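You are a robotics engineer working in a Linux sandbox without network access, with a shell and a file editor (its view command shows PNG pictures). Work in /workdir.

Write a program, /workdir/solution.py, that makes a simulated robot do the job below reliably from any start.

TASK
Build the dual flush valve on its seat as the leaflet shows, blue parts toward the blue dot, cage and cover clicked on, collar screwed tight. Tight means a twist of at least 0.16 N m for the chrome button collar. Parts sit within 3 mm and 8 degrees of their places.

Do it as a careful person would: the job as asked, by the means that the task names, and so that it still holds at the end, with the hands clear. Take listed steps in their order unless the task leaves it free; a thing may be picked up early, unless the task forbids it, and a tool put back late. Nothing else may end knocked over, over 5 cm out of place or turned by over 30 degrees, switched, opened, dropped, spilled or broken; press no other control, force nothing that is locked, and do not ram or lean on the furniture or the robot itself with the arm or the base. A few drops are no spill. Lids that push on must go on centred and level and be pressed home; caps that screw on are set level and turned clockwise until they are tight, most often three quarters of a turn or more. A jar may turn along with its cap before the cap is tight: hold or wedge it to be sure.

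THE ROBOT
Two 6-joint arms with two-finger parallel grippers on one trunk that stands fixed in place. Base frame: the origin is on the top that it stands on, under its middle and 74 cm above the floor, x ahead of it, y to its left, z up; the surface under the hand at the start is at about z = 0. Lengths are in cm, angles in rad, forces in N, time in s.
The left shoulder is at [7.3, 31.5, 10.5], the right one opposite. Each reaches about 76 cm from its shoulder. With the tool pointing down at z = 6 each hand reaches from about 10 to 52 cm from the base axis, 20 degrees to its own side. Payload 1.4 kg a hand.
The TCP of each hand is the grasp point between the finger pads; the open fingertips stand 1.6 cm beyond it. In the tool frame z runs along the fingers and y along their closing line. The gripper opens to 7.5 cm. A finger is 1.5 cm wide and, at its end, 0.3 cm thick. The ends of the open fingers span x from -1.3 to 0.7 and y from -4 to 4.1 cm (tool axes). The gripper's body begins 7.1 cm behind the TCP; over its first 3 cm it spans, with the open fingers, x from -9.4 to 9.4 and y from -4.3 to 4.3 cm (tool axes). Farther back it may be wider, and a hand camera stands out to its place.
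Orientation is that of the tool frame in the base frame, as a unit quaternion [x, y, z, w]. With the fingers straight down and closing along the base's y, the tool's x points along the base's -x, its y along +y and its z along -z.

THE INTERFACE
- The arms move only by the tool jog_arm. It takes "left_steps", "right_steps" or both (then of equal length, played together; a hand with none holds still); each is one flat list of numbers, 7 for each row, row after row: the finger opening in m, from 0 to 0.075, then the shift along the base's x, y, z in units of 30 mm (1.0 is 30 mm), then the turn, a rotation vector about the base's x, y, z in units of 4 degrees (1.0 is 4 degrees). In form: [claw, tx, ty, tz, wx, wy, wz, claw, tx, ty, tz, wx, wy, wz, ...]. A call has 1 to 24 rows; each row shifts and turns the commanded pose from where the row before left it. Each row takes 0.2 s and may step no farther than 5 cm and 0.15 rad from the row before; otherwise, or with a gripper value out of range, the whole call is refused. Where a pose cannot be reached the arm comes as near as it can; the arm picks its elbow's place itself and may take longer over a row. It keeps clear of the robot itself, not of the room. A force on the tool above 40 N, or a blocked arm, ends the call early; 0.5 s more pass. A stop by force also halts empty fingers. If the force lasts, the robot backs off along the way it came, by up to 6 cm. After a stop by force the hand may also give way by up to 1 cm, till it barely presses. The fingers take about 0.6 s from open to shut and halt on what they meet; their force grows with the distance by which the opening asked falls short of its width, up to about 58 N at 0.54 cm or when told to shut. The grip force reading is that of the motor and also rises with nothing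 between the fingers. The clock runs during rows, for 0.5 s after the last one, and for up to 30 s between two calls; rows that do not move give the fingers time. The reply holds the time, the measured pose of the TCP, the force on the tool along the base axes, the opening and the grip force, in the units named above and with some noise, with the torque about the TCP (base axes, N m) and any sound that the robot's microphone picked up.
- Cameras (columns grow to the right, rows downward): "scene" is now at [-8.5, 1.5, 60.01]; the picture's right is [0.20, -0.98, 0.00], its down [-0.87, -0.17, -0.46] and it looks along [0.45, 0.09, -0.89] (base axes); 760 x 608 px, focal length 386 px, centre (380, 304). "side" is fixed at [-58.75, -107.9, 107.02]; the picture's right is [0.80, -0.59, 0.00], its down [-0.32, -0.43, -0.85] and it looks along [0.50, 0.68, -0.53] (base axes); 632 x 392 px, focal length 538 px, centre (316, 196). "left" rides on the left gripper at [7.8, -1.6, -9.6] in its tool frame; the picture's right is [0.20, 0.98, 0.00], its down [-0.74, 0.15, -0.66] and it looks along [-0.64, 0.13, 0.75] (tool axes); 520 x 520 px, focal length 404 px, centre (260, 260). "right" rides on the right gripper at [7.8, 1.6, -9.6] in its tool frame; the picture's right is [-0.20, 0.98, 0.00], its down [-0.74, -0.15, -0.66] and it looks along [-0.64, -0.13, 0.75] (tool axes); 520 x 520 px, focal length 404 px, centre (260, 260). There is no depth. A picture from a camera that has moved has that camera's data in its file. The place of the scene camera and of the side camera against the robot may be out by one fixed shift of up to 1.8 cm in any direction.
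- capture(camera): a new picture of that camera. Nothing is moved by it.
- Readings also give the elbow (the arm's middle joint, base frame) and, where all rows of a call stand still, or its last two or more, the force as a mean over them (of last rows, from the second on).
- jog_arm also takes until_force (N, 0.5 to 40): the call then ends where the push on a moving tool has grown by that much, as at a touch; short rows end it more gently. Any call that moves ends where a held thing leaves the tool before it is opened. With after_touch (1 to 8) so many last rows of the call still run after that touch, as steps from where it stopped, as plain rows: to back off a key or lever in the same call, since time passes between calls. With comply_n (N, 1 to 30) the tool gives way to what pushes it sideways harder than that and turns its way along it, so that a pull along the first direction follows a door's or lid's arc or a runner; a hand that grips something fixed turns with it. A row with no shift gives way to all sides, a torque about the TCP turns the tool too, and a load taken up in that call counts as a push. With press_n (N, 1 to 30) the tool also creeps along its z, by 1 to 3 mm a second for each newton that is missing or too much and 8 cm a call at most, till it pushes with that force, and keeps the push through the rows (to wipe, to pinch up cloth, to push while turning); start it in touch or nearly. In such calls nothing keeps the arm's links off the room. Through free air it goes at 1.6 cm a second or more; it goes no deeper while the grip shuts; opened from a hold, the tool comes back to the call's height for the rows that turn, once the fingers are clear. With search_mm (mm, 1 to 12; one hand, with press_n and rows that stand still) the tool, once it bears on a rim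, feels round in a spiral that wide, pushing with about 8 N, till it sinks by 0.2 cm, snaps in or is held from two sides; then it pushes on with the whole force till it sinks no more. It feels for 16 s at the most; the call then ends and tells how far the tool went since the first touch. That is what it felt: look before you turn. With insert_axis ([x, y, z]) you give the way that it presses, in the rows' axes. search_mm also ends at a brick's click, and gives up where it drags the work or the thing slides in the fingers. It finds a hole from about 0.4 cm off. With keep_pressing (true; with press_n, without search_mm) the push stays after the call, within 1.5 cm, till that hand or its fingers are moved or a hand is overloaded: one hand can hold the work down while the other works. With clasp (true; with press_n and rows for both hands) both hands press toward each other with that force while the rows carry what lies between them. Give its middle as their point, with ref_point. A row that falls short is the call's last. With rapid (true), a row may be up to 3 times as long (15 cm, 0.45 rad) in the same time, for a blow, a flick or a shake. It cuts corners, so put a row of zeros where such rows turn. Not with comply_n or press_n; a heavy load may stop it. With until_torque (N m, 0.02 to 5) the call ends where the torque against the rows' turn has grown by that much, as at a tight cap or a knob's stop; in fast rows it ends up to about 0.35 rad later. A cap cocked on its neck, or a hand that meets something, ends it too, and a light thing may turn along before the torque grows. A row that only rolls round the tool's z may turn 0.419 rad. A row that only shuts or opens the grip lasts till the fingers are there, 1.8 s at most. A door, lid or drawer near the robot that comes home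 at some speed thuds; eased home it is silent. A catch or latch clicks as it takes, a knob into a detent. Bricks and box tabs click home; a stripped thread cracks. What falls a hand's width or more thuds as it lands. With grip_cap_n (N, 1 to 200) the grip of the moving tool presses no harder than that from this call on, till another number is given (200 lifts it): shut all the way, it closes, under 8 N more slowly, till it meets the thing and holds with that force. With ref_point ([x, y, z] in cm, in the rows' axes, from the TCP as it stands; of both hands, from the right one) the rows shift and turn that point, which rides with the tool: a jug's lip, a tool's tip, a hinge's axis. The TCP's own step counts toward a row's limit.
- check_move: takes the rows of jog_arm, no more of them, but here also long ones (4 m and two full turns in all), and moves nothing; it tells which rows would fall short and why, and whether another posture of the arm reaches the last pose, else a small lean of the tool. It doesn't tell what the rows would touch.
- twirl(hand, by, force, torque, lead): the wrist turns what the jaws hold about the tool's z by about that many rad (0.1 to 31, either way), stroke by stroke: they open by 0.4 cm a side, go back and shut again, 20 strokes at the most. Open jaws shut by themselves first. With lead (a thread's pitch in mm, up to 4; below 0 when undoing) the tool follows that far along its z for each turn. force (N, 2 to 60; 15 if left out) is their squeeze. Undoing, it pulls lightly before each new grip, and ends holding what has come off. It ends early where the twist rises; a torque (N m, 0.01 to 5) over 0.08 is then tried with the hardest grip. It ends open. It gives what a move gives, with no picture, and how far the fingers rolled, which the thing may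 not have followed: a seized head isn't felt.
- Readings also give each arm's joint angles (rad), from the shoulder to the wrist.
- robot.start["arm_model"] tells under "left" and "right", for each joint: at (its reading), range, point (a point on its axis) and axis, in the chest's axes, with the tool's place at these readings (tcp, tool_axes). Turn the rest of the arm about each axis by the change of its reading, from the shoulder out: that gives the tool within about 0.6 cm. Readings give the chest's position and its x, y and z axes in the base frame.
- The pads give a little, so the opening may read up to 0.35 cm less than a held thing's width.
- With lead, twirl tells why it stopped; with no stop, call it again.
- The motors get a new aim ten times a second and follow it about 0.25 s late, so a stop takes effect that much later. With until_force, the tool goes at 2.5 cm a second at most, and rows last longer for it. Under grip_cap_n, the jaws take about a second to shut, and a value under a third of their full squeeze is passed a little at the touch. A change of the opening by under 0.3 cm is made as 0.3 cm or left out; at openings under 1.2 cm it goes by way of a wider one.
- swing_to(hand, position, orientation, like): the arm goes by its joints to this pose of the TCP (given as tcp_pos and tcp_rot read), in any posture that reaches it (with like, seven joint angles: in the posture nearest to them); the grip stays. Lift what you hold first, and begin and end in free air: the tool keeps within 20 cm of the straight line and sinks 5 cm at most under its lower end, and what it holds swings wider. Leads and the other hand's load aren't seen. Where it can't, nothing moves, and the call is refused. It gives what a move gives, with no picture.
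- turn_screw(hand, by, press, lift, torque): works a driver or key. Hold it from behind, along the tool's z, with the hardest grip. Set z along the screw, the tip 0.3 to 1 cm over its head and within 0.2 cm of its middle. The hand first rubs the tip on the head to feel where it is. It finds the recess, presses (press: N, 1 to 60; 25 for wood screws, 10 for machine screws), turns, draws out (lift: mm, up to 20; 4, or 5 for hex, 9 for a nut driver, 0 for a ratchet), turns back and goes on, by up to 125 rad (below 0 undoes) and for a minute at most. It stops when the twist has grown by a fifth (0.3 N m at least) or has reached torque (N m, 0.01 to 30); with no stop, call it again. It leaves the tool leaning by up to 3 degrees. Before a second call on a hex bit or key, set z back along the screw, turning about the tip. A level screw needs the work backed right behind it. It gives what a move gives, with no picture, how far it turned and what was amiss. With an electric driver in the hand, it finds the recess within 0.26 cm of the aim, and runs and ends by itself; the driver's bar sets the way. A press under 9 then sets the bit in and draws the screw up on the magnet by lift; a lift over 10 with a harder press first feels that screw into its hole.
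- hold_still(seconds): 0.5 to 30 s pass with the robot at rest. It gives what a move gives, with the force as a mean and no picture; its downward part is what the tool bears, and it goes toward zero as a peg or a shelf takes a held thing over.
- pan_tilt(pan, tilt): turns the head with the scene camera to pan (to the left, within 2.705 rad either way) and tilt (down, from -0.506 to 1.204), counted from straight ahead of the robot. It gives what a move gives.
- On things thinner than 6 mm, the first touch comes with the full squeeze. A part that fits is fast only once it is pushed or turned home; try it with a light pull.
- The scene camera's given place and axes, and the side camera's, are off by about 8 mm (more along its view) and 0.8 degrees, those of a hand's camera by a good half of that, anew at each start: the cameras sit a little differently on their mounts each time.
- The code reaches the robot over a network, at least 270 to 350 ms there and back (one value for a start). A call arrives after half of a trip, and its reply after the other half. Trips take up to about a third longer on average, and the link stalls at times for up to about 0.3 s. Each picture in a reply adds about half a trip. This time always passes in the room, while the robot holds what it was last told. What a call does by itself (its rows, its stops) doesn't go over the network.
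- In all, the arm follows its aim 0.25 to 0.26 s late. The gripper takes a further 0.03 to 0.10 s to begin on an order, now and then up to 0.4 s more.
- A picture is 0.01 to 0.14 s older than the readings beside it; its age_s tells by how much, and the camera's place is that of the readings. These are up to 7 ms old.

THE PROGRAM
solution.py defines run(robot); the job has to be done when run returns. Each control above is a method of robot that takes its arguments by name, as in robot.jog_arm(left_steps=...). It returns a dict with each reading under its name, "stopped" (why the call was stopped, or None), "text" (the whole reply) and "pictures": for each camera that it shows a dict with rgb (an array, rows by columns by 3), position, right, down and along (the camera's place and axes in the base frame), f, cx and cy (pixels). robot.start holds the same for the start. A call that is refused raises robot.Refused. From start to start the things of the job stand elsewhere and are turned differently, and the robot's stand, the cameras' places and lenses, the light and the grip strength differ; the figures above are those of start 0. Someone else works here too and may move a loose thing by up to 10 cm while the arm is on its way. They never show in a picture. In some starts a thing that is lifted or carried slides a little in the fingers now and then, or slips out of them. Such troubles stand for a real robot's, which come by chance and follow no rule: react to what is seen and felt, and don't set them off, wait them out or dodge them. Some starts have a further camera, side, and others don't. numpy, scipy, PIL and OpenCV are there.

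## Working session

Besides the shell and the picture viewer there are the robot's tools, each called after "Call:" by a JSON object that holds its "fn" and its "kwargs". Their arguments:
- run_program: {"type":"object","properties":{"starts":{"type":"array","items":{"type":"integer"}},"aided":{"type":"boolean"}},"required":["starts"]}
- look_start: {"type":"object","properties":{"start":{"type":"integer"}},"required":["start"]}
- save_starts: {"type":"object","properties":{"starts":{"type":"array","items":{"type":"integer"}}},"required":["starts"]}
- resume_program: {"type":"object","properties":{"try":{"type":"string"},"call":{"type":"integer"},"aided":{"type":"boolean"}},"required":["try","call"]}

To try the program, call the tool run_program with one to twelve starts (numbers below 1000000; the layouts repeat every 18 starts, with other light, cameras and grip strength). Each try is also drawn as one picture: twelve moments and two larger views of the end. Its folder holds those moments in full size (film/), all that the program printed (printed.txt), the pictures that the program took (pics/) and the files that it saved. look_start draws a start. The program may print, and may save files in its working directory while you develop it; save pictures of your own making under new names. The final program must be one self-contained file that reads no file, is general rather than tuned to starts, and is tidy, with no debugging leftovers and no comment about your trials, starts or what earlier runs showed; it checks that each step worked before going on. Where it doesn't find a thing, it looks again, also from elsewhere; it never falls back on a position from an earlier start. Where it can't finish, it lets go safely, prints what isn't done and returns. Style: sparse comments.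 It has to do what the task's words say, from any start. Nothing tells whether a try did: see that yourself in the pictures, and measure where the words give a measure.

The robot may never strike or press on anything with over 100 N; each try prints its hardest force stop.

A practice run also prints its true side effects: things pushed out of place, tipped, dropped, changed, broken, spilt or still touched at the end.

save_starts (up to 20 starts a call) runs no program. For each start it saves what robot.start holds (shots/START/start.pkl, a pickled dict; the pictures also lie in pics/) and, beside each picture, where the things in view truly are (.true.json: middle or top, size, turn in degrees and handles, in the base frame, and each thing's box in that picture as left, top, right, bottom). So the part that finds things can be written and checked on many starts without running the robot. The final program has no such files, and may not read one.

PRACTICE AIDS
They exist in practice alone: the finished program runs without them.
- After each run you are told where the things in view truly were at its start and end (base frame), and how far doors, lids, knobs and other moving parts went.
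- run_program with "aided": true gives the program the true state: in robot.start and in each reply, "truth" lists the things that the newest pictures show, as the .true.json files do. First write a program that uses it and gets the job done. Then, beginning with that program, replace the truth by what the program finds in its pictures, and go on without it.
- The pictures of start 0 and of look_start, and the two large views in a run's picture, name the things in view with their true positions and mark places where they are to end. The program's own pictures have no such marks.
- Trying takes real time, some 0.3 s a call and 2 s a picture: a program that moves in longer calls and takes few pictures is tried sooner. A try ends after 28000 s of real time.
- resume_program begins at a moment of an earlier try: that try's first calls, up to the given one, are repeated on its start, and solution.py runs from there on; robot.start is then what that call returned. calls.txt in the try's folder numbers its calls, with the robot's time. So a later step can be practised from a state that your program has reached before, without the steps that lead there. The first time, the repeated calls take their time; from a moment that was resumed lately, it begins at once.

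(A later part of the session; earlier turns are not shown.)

View /workdir/v/a.jpg

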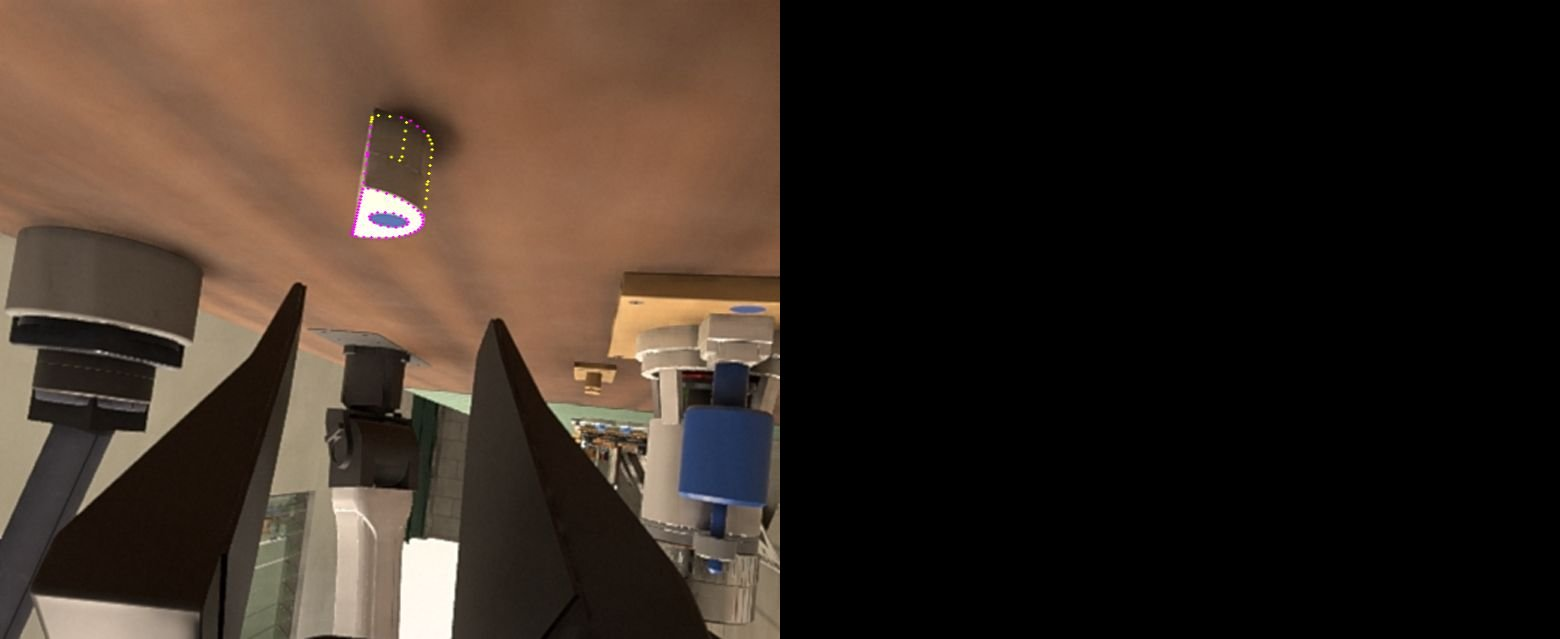

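```bash
cd /workdir; wc -l src/*.py; cat src/k_job.py
```

```text
   114 src/a_geom.py
   158 src/b_shape.py
   199 src/c_parts.py
   237 src/d_fit.py
   109 src/e_kin.py
   219 src/f_find.py
   214 src/g_arm.py
   149 src/h_world.py
   292 src/i_look.py
   179 src/j_plan.py
   298 src/k_job.py
  2168 total
# ---------------------------------------------------------------- the job

class Job(Planner):
    def pick(self, part):
        """Takes the part; gives the arm, the pose to carry it to, and whether that is its home."""
        for _ in range(4):
            arm, T, G, goal, final = self.plan(part) or self.make_room(part)
            part.T = T
            self.back_off(arm)
            arm.span = float(part.widths(G))
            arm.opening = opening_for(arm.span)
            part.failed.append((arm, T @ G))
            self.go(arm, inverse(arm.side, T @ G @ shift(z=-LOOK)))
            self.inspect(self.hand_view(arm), part)
            moved = gap(T, part.T)
            if norm(moved[:3]) < 1.5 and norm(moved[3:]) < 10 * DEG:
                break
            part.failed.pop()
        else:
            raise Trouble(f"the {part.name} does not stay in one place")
        arm.reach(part.T @ G)
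        arm.jaws(0, part.squeeze)
        note("gripped", arm=arm)
        if not -0.25 < arm.span - arm.width < (0.68 if part.name == "washer" else 0.45):
            arm.jaws(opening_for(arm.span))
            arm.slide(arm.aimed @ shift(z=-LOOK))
            raise Trouble(f"the jaws did not close on the {part.name}")
        arm.held, arm.grip, arm.match = part, inv(arm.T) @ part.T, 1.0
        arm.grip[1, 3] -= move(arm.grip, move(G, (0, 0, 1.0)))[1]
        self.lift(arm)
        return arm, goal, final

    def make_room(self, part):
        """For a part that no grasp will take: measures it and its neighbours from close by and plans again."""
        view = self.close_view(part.middle())
        if view:
            self.inspect(view, part)
            for thing in self.standing(part, self.leaflet):
                if thing.doubt > 0.2 and norm(thing.middle() - part.middle()) < 14:
                    score, T = track([view], thing.shape, thing.T, self.standing(thing), spread((0.6, 0.6, 0.4), 4), 25)
                    if score > 0.4:
                        thing.T, thing.doubt = T, 0.1
        plan = view and self.plan(part)
        if not plan:
            part.miss()
            raise Trouble(f"no grasp brings the {part.name} to its place")
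        return plan

    def lift(self, arm):
        """Raises the held part a little, and far enough to draw it off the valve."""
        x, y, z = move(inv(arm.held.home()), (arm.T @ arm.grip)[:3, 3])
        arm.rise(max(arm.held.clear + HOVER - z, 0.5) if np.hypot(x, y) < 2 else 3.0)

    def set_down(self, arm, T):
        part = arm.held
        self.go(arm, inverse(arm.side, shift(z=3) @ T @ inv(arm.grip)))
        with suppress(Trouble):
            self.fit_held(arm, [self.hand_view(arm)])
        arm.slide(shift(z=2.8) @ T @ inv(arm.grip))
        arm.slide(shift(z=1.5) @ T @ inv(arm.grip), 0.5)
        arm.sink(2.6, force=2)
        part.failed = []
        note("set down", arm=arm, miss=gap(T, arm.T @ arm.grip))
        part.T, part.doubt = part.at_rest(arm.T @ arm.grip), 0.2
        arm.jaws(arm.span + 0.9)
        arm.held = None
        arm.slide(arm.aimed @ shift(z=-1))
        arm.opening = opening_for(arm.span)
        arm.slide(arm.aimed @ shift(z=1 - LOOK))

    def line_up(self, arm, watchers, home, height, within, approach=0.6 * UP):
        """Holds the part over its home at about this height; gives the true height and the way down."""
        part = arm.held
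        for attempt in range(6):
            local = self.sight_held(arm, watchers)
            goal = (part.spun_like(home, part.T) if part.turns == 0 else home) @ shift(z=height)
            note("hover", part=part, off=gap(goal, part.T))
            near = abs(part.T[2, 3] - goal[2, 3]) < 0.5
            if attempt and near and part.misses_by(part.T, goal) < within * (1.2 + 0.15 * attempt + 2 * (attempt > 3)):
                return move(inv(home), part.T[:3, 3])[2], -(local @ home)[:3, 2]
            arm.settle(local @ goal, within, approach)
        raise Trouble(f"the {part.name} cannot be lined up")

    def screw(self, arm, down):
        """Turns the collar clockwise, stroke by stroke, in a grip that slips before the cage can be levered off."""
        part, first = arm.held, arm.T
        axis, wide = pose(turn_onto(UP, -down), (first @ arm.grip)[:3, 3]), arm.span + 1.4

        def joints(angle, turned):
            return inverse(arm.side, axis @ pose(rz(angle)) @ shift(z=-PITCH * turned / (2 * PI)) @ inv(axis) @ first)

        arm.jaws(wide)
        arm.held = None
        self.park(self.other(arm))
        angles = np.arange(-90, 91, 3) * DEG
        q = joints(angles, 5 * PI)
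        blocked = angles[(margin(q) < 0.08) | (self.room(arm, q, wide, [part], other=True) < 0.15)]
        low, high = blocked[blocked < 0].max(initial=-PI / 2) + 3 * DEG, blocked[blocked > 0].min(initial=PI / 2) - 3 * DEG
        at, turned, twists = 0.0, 0.0, []
        while len(twists) < 5:
            if turned > 10 * PI or high - low < 15 * DEG:
                raise Trouble("the collar does not turn tight")
            arm.jaws(wide)
            arm.swing(list(joints(np.linspace(at, high, 4)[1:], turned)))
            arm.jaws(0, 10)
            at = high
            while at > low + DEG and len(twists) < 5:
                arm.squeeze = 14 if twists else 10
                by = np.arange(1.5 * DEG, min(at - low + DEG, (7 if twists else 25) * DEG), 1.5 * DEG)
                arm.follow(joints(at - by, turned + by), force=3)
                at, turned = at - by[-1], turned + by[-1]
                twists = twists + [arm.torque[2]] if np.mean(twists[-2:] + [arm.torque[2]]) > 0.17 else []
                note("turn", arm=arm, turned=round(turned / DEG), miss=gap(arm.aimed, arm.T))
            arm.target = arm.q
            arm.press(0)

    def click(self, arm, needed):
        """Presses ever harder till this many catches are shut."""
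        for force in (8, 14, 20, 26, 32, 37):
            if self.robot.clicks < needed:
                arm.press(force)
                note("pressed", arm=arm, force=force, miss=gap(arm.aimed, arm.T))

    def insert(self, arm, goal, watchers):
        """Lowers the held part into its place till the fingers must let go; gives the height left and the way down."""
        part = arm.held
        home, hover, approach = part.base.T @ goal, part.entry + HOVER, 0.6 * UP
        if part.beside():
            # A lone button leans over its twin's place, so the twin comes in aslant and nudges it upright.
            hover, approach = part.entry + 0.35, home[:3, :3] @ (0.9, 0, 1.35)
            self.line_up(arm, watchers, pose(p=approach) @ home, hover, 0.2)
        elif part.clear > part.entry and not part.twin:
            height, down = self.line_up(arm, watchers, home, part.clear + HOVER, 0.15)
            arm.sink(height - hover - 0.4, down)
        for attempt in range(3):
            height, down = self.line_up(arm, watchers, home, hover, 0.06, approach)
            release = self.release_height(arm, part.spun_like(home, part.T))
            enough = 1.0 if part.twin else max(release + 0.2, 0.75 if part.name == "collar" else 0.5)
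            height -= arm.sink(height - release + 0.4 * (release == 0 or part.beside()), down)
            askew = 0.0
            if height > enough:
                arm.sink(1.0, down, force=5, search_mm=3)
            if height > enough or part.beside():
                self.sight_held(arm, watchers)
                height = max(move(inv(home), part.T[:3, 3])[2], 0)
                askew = part.misses_by(part.T, part.spun_like(home, part.T) @ shift(z=height))
            note("sunk", arm=arm, height=round(float(height), 2), release=float(release), askew=round(askew, 2))
            if height < enough and askew < 0.6:
                return height, down
            arm.press(0)
            arm.rise(max(hover + approach[2] - height, 1.0))
        raise Trouble(f"the {part.name} does not go into its place")

    def fit_part(self, arm, goal):
        part = arm.held
        home = part.base.T @ goal
        heights = np.r_[part.clear + HOVER + np.array([1.5, 0.8, 0]), part.clear / 2, 0]
        sweep = inverse(arm.side, home @ shift(z=heights) @ inv(arm.grip))
        sweep = sweep[(margin(sweep) > 0.08) | (np.arange(5) > 1)]
        self.go(arm, sweep[0])
        watchers = self.watch(arm, move(home, UP * (part.entry + part.clear) / 2.5), sweep)
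        height, down = self.insert(arm, goal, watchers)
        if part.push:
            self.click(arm, self.catches() + 1)
        arm.press(0)
        part.T, part.doubt = home, 0.0
        if part.name == "collar":
            self.screw(arm, down)
            watchers = []
        arm.jaws(arm.span + 0.7)
        arm.held = None
        self.back_off(arm, max(part.entry + HOVER, 2.5) - height)
        self.verify([arm] + watchers, part)
        if part.beside():
            self.verify([arm] + watchers, part.twin)

    def catches(self):
        return sum(part.fitted and part.push > 0 for part in self.parts)

    def verify(self, arms, part):
        """Looks whether a part that was let go sits in its place."""
        part.fitted = False
        seen = self.sight_placed(arms, part)
        home = part.spun_like(part.home(), part.T)
        off = gap(home @ shift(*part.shape.middle), part.T @ shift(*part.shape.middle))
        note("result", part=part, off=off)
        if seen < 0.25:
            part.lose(home[:3, 3], fell=True)
            raise Trouble(f"the {part.name} is not on the valve")
        slack = 2 if part.twin and not part.beside() else 1
        if norm(off[:2]) > 0.28 * slack or abs(off[2]) > 0.22 or norm(off[3:]) > 7 * DEG * slack:
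            raise Trouble(f"the {part.name} does not sit right")
        part.T, part.fitted = part.home() if part.twin else part.spun_like(part.T, part.home()), True

    def click_again(self):
        """Presses the valve down by its topmost firm part."""
        part = [p for p in self.parts if p.fitted and (p.push or p.name == "collar")][-1]
        G = grasps(part)[0]
        costs, spins = (np.array(a) for a in zip(*(self.goal_costs(arm, part, G, 26) for arm in self.arms)))
        a, g = np.unravel_index(costs.argmin(), costs.shape)
        arm, tool = self.arms[a], part.home() @ spins[a, g] @ G[g]
        self.back_off(arm)
        arm.opening = part.across + 1.3
        self.go(arm, inverse(arm.side, shift(z=4) @ tool))
        arm.slide(tool, 0.5, free=True)
        arm.jaws(0)
        arm.target = arm.q
        self.click(arm, self.catches())
        arm.press(0)
        arm.jaws(part.across + 1.3)
        self.back_off(arm, 3)

    def put_away(self, arm):
        """Sets the held part down on the table."""
        part = arm.held
        poses = self.stops(part)[0]
        costs, spins = self.table_costs(arm, part, poses, inv(arm.grip)[None], False)
        for k in np.argsort(costs[:, 0])[:30]:
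            cost, spin = self.table_costs(arm, part, poses[k:k + 1], inv(arm.grip)[None], True)
            if cost[0, 0] < np.inf:
                return self.set_down(arm, poses[k] @ spin[0, 0])
        raise Trouble(f"no place to set the {part.name} down")

    def free_hands(self):
        """Backs both hands away from whatever they touch and empties them."""
        for arm in self.arms:
            for _ in range(3):
                try:
                    if arm.held:
                        self.lift(arm)
                        self.put_away(arm)
                    else:
                        arm.jaws(arm.opening or arm.width + 0.7)
                        self.back_off(arm)
                    break
                except MISHAPS as mishap:
                    print(f"While freeing the {arm.name} hand: {mishap}")
                    note("trouble", what=mishap)

    def persist(self, step, what, tries=8):
        """Repeats a step till it reports that it is done, starting afresh after each mishap."""
        for _ in range(2 * tries):
            try:
                if step():
                    return
            except MISHAPS as mishap:
                print(f"Trying again: {mishap}")
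                note("trouble", what=mishap)
                self.free_hands()
                tries -= 1
                if not tries:
                    break
        raise Trouble(f"gave up on {what}")

    def advance(self, part):
        """Takes the part one move nearer to its place; tells whether it is fitted."""
        if part.T is None:
            self.search([part], self.seat.T[:3, 3] if part.last_seen is None else part.last_seen)
        if part.T is None:
            part.lose(part.last_seen, fell=True)
            raise Trouble(f"the {part.name} was not found")
        if not part.fitted:
            arm, goal, final = self.pick(part)
            (self.fit_part if final else self.set_down)(arm, goal)
        for _ in range(2):
            if part.fitted and self.robot.clicks < self.catches():
                self.click_again()
        if part.fitted and part.push and self.robot.clicks < self.catches():
            raise Trouble(f"the {part.name} does not click on")
        return part.fitted

    def withdraw(self):
        """Lowers and lets go of whatever is still held, and takes both hands away."""
        for arm in self.arms:
            if arm.held:
                arm.sink(30, force=2)
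                arm.jaws(arm.span + 0.9)
                arm.held = None
                self.back_off(arm, 3)
        for arm in self.arms:
            self.park(arm)
        return True


def run(robot):
    job = Job(robot)
    try:
        job.persist(job.survey, "the survey of the table", 3)
        for part in job.parts + job.parts[-2:]:
            note("begin", job=job, part=part)
            job.persist(lambda: job.advance(part), f"the {part.name}")
        print("The valve is built" + (", but a catch may be open." if job.robot.clicks < job.catches() else "."))
    except Trouble as trouble:
        print(f"Stopped: {trouble}. Not fitted: {', '.join(p.name for p in job.parts if not p.fitted) or 'nothing'}.")
    try:
        job.persist(job.withdraw, "parking the arms", 3)
    except Trouble as trouble:
        print(f"Stopped: {trouble}.")
```

```bash
cd /workdir; cat src/i_look.py
```

```text
# ---------------------------------------------------------------- looking

IN_HAND = spread((0.4, 0.15, 0.4), (1.5, 6, 1.5))
SLIPS = [pose(ry(swivel * DEG), (x, 0, z + 1)) @ shift(z=-1) for z in (0, 0.8, 1.6, -0.8) for x in (0, 0.7, -0.7) for swivel in (0, 15, -15)]


class Lookout(World):
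    """Finds things with the head's camera and measures them with the hands' cameras."""

    def __init__(self, robot):
        self.leaflet = Thing("leaflet", leaflet_shape(), WHITE, 1)
        self.seat = Thing("seat", seat_shape(), WOOD, 1)
        self.stand = Thing("rod stand", stand_shape(), WOOD, 2)
        self.parts = valve_parts(self.seat)
        self.rods = [part for part in self.parts if part.name.endswith("rod")]
        self.loose = [self.stand, Thing("nest", nest_shape(), WOOD, 4)] + self.parts
        super().__init__(robot, [self.leaflet, self.seat] + self.loose)
        self.head_error = None

    def built(self, *but):
        return [self.seat] + [part for part in self.parts if part.fitted and not part.twin and part not in but]

    def head_view(self, pan):
        self.robot.pan_tilt(pan=float(pan), tilt=1.03)
        view = View(self.robot.capture(camera="scene")["pictures"]["scene"])
        view.balls = np.vstack([POST[:-5]] + [np.vstack([robot_balls(a, a.q), base_balls(a.side)]) for a in self.arms])
        view.balls[:, 3] += 0.8
        if self.head_error is not None:
            given, bodies = view.T, self.standing()
            tie = Tie(view, spread(1.2, 0.8))
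            view.T = nudge(given, self.head_error)
            turn_view(view, self.seat, bodies, 18)
            share, amount = fit([(view, self.seat)], bodies, [view], [tie], (4, 3, 2))[0][0].support()
            if share > 0.4 and amount > 30:
                self.head_error = gap(given, view.T)
            view.T = nudge(given, self.head_error)
        return view

    def hand_view(self, arm):
        view, other = arm.picture(), self.other(arm)
        view.balls = np.vstack([robot_balls(other, other.q)[:-16], POST, base_balls(-1), base_balls(1)])
        view.screens.append((other.fingers().shape, inv(view.T) @ other.T))
        return view

    def viewpoints(self, arm, point, distances, tilts, above=80):
        """Joint angles and camera poses that show point above the fingers, with room to spare."""
        radial = np.arctan2(point[1] + 30 * arm.side, point[0] - 6)
        d, heading, tilt = (g.ravel() for g in np.meshgrid(distances, np.arange(-105, 106, 15) * DEG, np.array(tilts) * DEG))
        T = tool_pose((0, 0, 0), radial + heading, tilt)
        in_tool = move(arm.mount, np.outer(d, unit([0, -above, 404])))
        T[:, :3, 3] = point - (T[:, :3, :3] @ in_tool[..., None])[..., 0]
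        q = inverse(arm.side, T)
        k = np.flatnonzero((margin(q) > 0.15) & (T[:, 2, 3] > 10.5))
        k = k[self.room(arm, q[k], 7.5) > 1.5] if len(k) else k
        return q[k], T[k] @ arm.mount

    def close_view(self, spot):
        """A hand's picture of a spot on the table, or None if neither hand gets there."""
        for arm in self.arms[::1 if spot[1] > 0 else -1]:
            q, _ = self.viewpoints(arm, spot, (26, 32), (-20, -10, 0, 10, 20))
            for goal in q[np.argsort(np.abs(q[:, 4:] - (PI / 2, 0)).sum(1))[:2]]:
                with suppress(Trouble):
                    self.go(arm, goal)
                    return self.hand_view(arm)
        return None

    def views_around(self, near):
        """Ever more thorough looks over the table: from the head with the arms out of the way, and from the hands."""
        ahead = np.arctan2(near[1], near[0] + 14)
        behind_arms = sorted([(13, 49, 0), (13, -49, 0)], key=lambda p: norm(p - near))
        anywhere = sorted([(x, y, 0) for x in (10, 27, 44) for y in range(-60, 61, 20)], key=lambda p: norm(p - near))
        for heading, pans, spots in ((100, (ahead, ahead + 0.6, ahead - 0.6), [near * [1, 1, 0]] + behind_arms),
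                                     (140, (0.6, -0.6), []), (20, (0.9, -0.9), anywhere)):
            for arm in self.arms:
                self.park(arm, heading)
            for pan in pans:
                yield self.head_view(pan)
            yield from filter(None, (self.close_view(np.array(spot, float)) for spot in spots))

    def candidates(self, view, thing, bodies, near=None):
        found = find(view, thing, bodies, near)
        if thing in self.rods and self.stand.T is not None:
            found = [(score, T) for score, T in found if T[2, 2] < 0.5 or not self.at_stand(T)]
            for T in self.stand.T @ shift([-2.1, 2.1], 0, 0.6):
                give = spread((0.1, 0.1, 0.03), (2, 2, 1))
                found.append(track([view], thing.shape, T, bodies, give, 3) if view.arm else streak(view, thing, T))
        return sorted(found, key=lambda m: -m[0])

    def at_stand(self, T):
        return self.stand.T is not None and (np.abs(move(inv(self.stand.T), T[:3, 3])[:2]) < (4.2, 2.2)).all()

    def search(self, things, near, looks=40, sure=0.55):
        """Looks for things whose places are not known, till each is found or there is nowhere left to look from."""
        found, scores = [], {}
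        for count, view in enumerate(self.views_around(near), 1):
            for thing in things:
                if scores.get(thing, 0) < sure:
                    bodies = [t for t in self.standing(thing) if scores.get(t, 1) > 0.42]
                    found += [(score, thing, T) for score, T in self.candidates(view, thing, bodies) if score > 0.25
                              and sum(norm(move(T, thing.shape.middle) - p) < 2 for p in thing.not_at) < 2]
                    scores = self.assign(things, found)
            worst = min(scores.get(thing, 0) for thing in things)
            note("search", low={t.name: round(float(scores.get(t, 0)), 2) for t in things if scores.get(t, 0) < sure})
            if worst > (sure if count < 3 else 0.42 if count < 6 else 0.3) or count >= looks:
                break

    def assign(self, things, found):
        """Gives each thing its best place that no better match has taken."""
        scores = {}
        for thing in things:
            thing.T = None
        for score, thing, T in sorted(found, key=lambda m: -m[0]):
            middle = move(T, thing.shape.middle)
            rivals = [t for t in scores if not (self.stand in (t, thing) and {t, thing} & set(self.rods))]
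            if thing.T is None and all(norm(middle - t.middle()) > 0.5 * (t.shape.radius + thing.shape.radius) for t in rivals):
                thing.T, thing.doubt, scores[thing] = T, 0.5, score
        return scores

    def survey(self):
        view = View(self.robot.start["pictures"]["scene"])
        self.leaflet.T, self.leaflet.doubt = find_leaflet(view, self.leaflet, [])[1], 1.5
        ahead = self.leaflet.T[:3, 3] - [28, 0, 0]
        self.search([self.seat], ahead, sure=0.45)
        if self.seat.T is None:
            raise Trouble("the seat was not found")
        self.calibrate()
        self.seat.doubt, self.head_error = 0.0, np.zeros(6)
        for arm in self.arms:
            self.park(arm)
        score, T = find_leaflet(self.head_view(np.arctan2(ahead[1], 70)), self.leaflet, [self.seat])
        if score > 0.4:
            self.leaflet.T, self.leaflet.doubt = T, 0.7
        self.search(self.loose, self.seat.T[:3, 3], looks=10)
        self.robot.pan_tilt(pan=float(np.arctan2(self.seat.T[1, 3], self.seat.T[0, 3] + 14)), tilt=1.03)
        return True

    def calibrate(self):
        """Finds where the hands' cameras sit, the joints' zero errors and the seat's place, from pictures of the seat."""
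        shots, mounts = [], {}
        for arm in self.arms:
            arm.jaws(7.5)
            q, _ = self.viewpoints(arm, self.seat.T[:3, 3] + UP, (23, 28, 34), (-10, 0, 10, 20, 30))
            chosen = [q[np.abs(q - np.median(q, 0)).sum(1).argmin()]]
            for _ in range(4):
                chosen.append(q[np.linalg.norm((q[:, None] - chosen) * [2, 1.5, 1.5, 1, 1.5, 0.7], axis=2).min(1).argmax()])
            views = []
            for goal in sorted(chosen, key=lambda c: c[0]):
                self.go(arm, goal)
                views.append(self.hand_view(arm))
            mounts[arm] = mount_from_fingers(views, arm.fingers().shape, arm.given_mount)
            shots += views
            self.park(arm)

        def model(x):
            for arm, own in zip(self.arms, x[3:].reshape(2, -1) * doubts):
                arm.zero_error, arm.mount = own[:6] + 1.7 * (1 - GEARING), pose(rot(own[6:9])) @ mounts[arm]
                foot = shift(6, -30 * arm.side)
                arm.footing = foot @ pose(rot([*own[9:11], 0]), own[11:]) @ inv(foot)
            self.seat.T = pose(rz(x[2]), (x[0], x[1], 0))
            for view in shots:
                view.T = view.arm.true_pose(view.joints) @ view.arm.mount

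        def misfit(x):
            model(x)
            misses = [gap(self.seat.T, view.T @ seen) / spread(0.08, 0.2) for view, seen in sightings]
            return np.concatenate(misses + [x[3:]])

        doubts = np.r_[0.025, 0.02, 0.025, 0.04, 0.03, 0.06, 0.007, 0.007, 0.007, 0.015, 0.015, 0.4, 0.4, 0.3]
        x = np.r_[self.seat.T[:2, 3], yaw_of(self.seat.T), 0 * doubts, 0 * doubts]
        for rough in (True, False):
            model(x)
            sightings = []
            for view in shots:
                view.screens[0] = (view.screens[0][0], inv(view.arm.mount))
                guesses = [self.seat.T] + [T for _, T in find(view, self.seat, [], self.seat.T[:3, 3])[:rough]]
                best = 0.4, None
                for T in guesses:
                    body = Body(self.seat.shape, T)
                    shift_body(view, body, [body], 40 if rough else 12)
                    edges, _ = fit([(view, body)], [body], [body], [Tie(body, spread(2, 4))], (14, 10, 6, 4, 2.5)[2 - 2 * rough:])
                    best = max(best, (edges[0].support()[0], body.T), key=lambda b: b[0])
                if best[1] is not None:
                    sightings.append((view, inv(view.T) @ best[1]))
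            if any(sum(view.arm is arm for view, _ in sightings) < 2 for arm in self.arms):
                raise Trouble("the hands' cameras did not make out the seat")
            x = least_squares(misfit, x, loss="soft_l1", f_scale=2.0, x_scale=np.r_[1, 1, 0.02, np.ones(len(x) - 3)]).x
        model(x)
        for arm in self.arms:
            arm.target = arm.q
            if np.median([norm(gap(self.seat.T, view.T @ seen)[:3]) for view, seen in sightings if view.arm is arm]) > 0.3:
                raise Trouble(f"the {arm.name} hand's pictures of the seat do not agree")
        note("calibrated", doubts=doubts, x=x, misfit=misfit(x), shots=shots, sightings=sightings)

    def inspect(self, view, part):
        """Measures a loose part in a hand's picture; it loses its place if it is not to be seen."""
        near = part.middle()
        if self.at_stand(part.T):
            score, T = track([view], self.stand.shape, self.stand.T, self.standing(self.stand), spread((1, 1, 0.4), (1, 1, 4)), 30)
            if score > 0.3:
                for thing in self.standing(self.stand):
                    if self.at_stand(thing.T):
                        thing.T, thing.doubt = T @ inv(self.stand.T) @ thing.T, 0.1
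                self.stand.T, self.stand.doubt = T, 0.05
        bodies = self.standing(part)
        found = self.candidates(view, part, bodies, near)
        if not found or found[0][0] < 0.55:
            rolls = (0, -12, 12, -24, 24) if part.turns and abs(part.T[2, 2]) < 0.5 else (0,)
            for T in [part.T] + [T for score, T in found[:1] if score > 0.15 and len(rolls) > 1]:
                found += [track([view], part.shape, T @ pose(rz(roll * DEG)), bodies, spread((0.6, 0.6, 0.4), 4), 25) for roll in rolls]
        score, T = max(found, key=lambda m: m[0])
        note("inspect", part=part, score=score, T=T, view=view, bodies=bodies)
        expected = part.misses_by(T, part.spun_like(part.T, T)) < 0.8
        if score < (0.16 if part in self.rods and self.at_stand(T) else 0.21 if expected else 0.33):
            part.miss()
            raise Trouble(f"the {part.name} is not where it was seen")
        part.T, part.doubt = part.spun_like(T, part.T), 0.1

    def watch(self, worker, point, sweep):
        """Brings the other arm's camera to look at point from the side, clear of the worker's joint angles sweep."""
        arm = self.other(worker)
        q, cameras = self.viewpoints(arm, point, (22, 25, 28, 32, 37), (5, 15, 25, 35), above=50)
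        taken = robot_balls(worker, sweep).reshape(-1, 4)
        sights = unit(point - cameras[:, :3, 3])
        own = unit(point - (worker.T @ worker.mount)[:3, 3])
        cost = (3 * (sights @ own) ** 2 + 4 * (sights[:, 2] + 0.45) ** 2 + 0.3 * np.abs(q - arm.target).max(1)
                + np.linalg.norm(point - cameras[:, :3, 3], axis=1) / 12)
        for k in np.argsort(cost)[:120]:
            line = beads(cameras[k, :3, 3], point - 3 * sights[k], 1.0, 12)
            if ball_gaps(robot_balls(arm, q[k], 7.5), taken) > 4.5 and ball_gaps(line, robot_balls(worker, worker.q)[:-16]) > 0.5:
                way = self.route(arm, q[k])
                if way is not None:
                    arm.swing(way)
                    return [arm]
        if ball_gaps(robot_balls(arm, arm.q), taken) < 4.5:
            self.park(arm)
        return []

    def valve_views(self, arms, part):
        """New pictures, with the cameras' poses fitted to what is built of the valve."""
        views = [self.hand_view(arm) for arm in arms]
        built, bodies = self.built(part), self.standing(part) + [part]
        ties = [Tie(view, spread(0.3, 0.4)) for view in views]
        for view, tie in zip(views, ties):
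            given, found = view.T, []
            for landmark in [None, part.base, self.seat, built[-1]]:
                view.T = given
                if landmark:
                    believed, seen = outline_shift(view, landmark, bodies, 35)
                    view.T = pose(p=(believed - seen) * norm(landmark.middle() - given[:3, 3])) @ given
                found.append((support_of(fit([(view, thing) for thing in built], bodies, [view], [tie], (8, 4))[0]), view.T))
                if found[-1][0] > 0.4:
                    break
            view.T = max(found, key=lambda m: m[0] + 0.08 * (m is found[0]))[1]
            note("valve view", scores=[round(m[0], 2) for m in found], moved=gap(given, view.T))
        return views, ties, built, bodies

    def fit_held(self, arm, views):
        """Finds how the arm holds its part, which may have slid or swivelled in the fingers."""
        part, tool, found = arm.held, views[0].T @ inv(arm.mount), []
        for slip in SLIPS:
            grip = slip @ arm.grip
            score, T = track(views, part.shape, tool @ grip, self.standing(), IN_HAND, 16, inv(grip))
            surprise = norm(gap(arm.grip @ shift(*part.shape.middle), inv(tool) @ T @ shift(*part.shape.middle)) / spread(0.6, 10))
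            found.append((score * (1 - 0.1 * min(surprise, 1.5)), T))
            if found[0][0] > min(0.95 * arm.match, 0.62):
                break
        score, part.T = max(found, key=lambda m: m[0])
        note("slips", part=part, first=found[0][0], best=score, moved=gap(arm.grip, inv(tool) @ part.T))
        if score < 0.17:
            raise Trouble(f"the {part.name} is not to be seen in the fingers")
        arm.grip, arm.match = inv(tool) @ part.T, score

    def sight_held(self, arm, watchers):
        """Measures the held part against the valve; gives the shift from the valve's frame to the frame the arm moves in."""
        part = arm.held
        part.T = arm.T @ arm.grip
        views, ties, built, bodies = self.valve_views([arm] + watchers, part)
        self.fit_held(arm, views)
        ties.append(Tie(part, IN_HAND, base=views[0], handle=inv(arm.grip)))
        edges, _ = fit([(view, thing) for view in views for thing in built + [part]], bodies, views + [part], ties, (5, 3, 2))
        tool = views[0].T @ inv(arm.mount)
        note("held", part=part, edges=edges, views=views, moved=gap(arm.grip, inv(tool) @ part.T), local=gap(tool, arm.T))
        arm.grip = inv(tool) @ part.T
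        return arm.T @ inv(tool)

    def sight_placed(self, arms, part):
        """Measures where a part that was let go sits on the valve; gives how well the pictures show it there."""
        views, ties, built, bodies = self.valve_views(arms, part)
        ties.append(Tie(part, spread(0.3, 3)))
        edges, _ = fit([(view, thing) for view in views for thing in built + [part]], bodies, views + [part], ties, (8, 5, 3, 2))
        note("placed", part=part, edges=edges, views=views)
        return support_of([e for e in edges if e.body is part])
```

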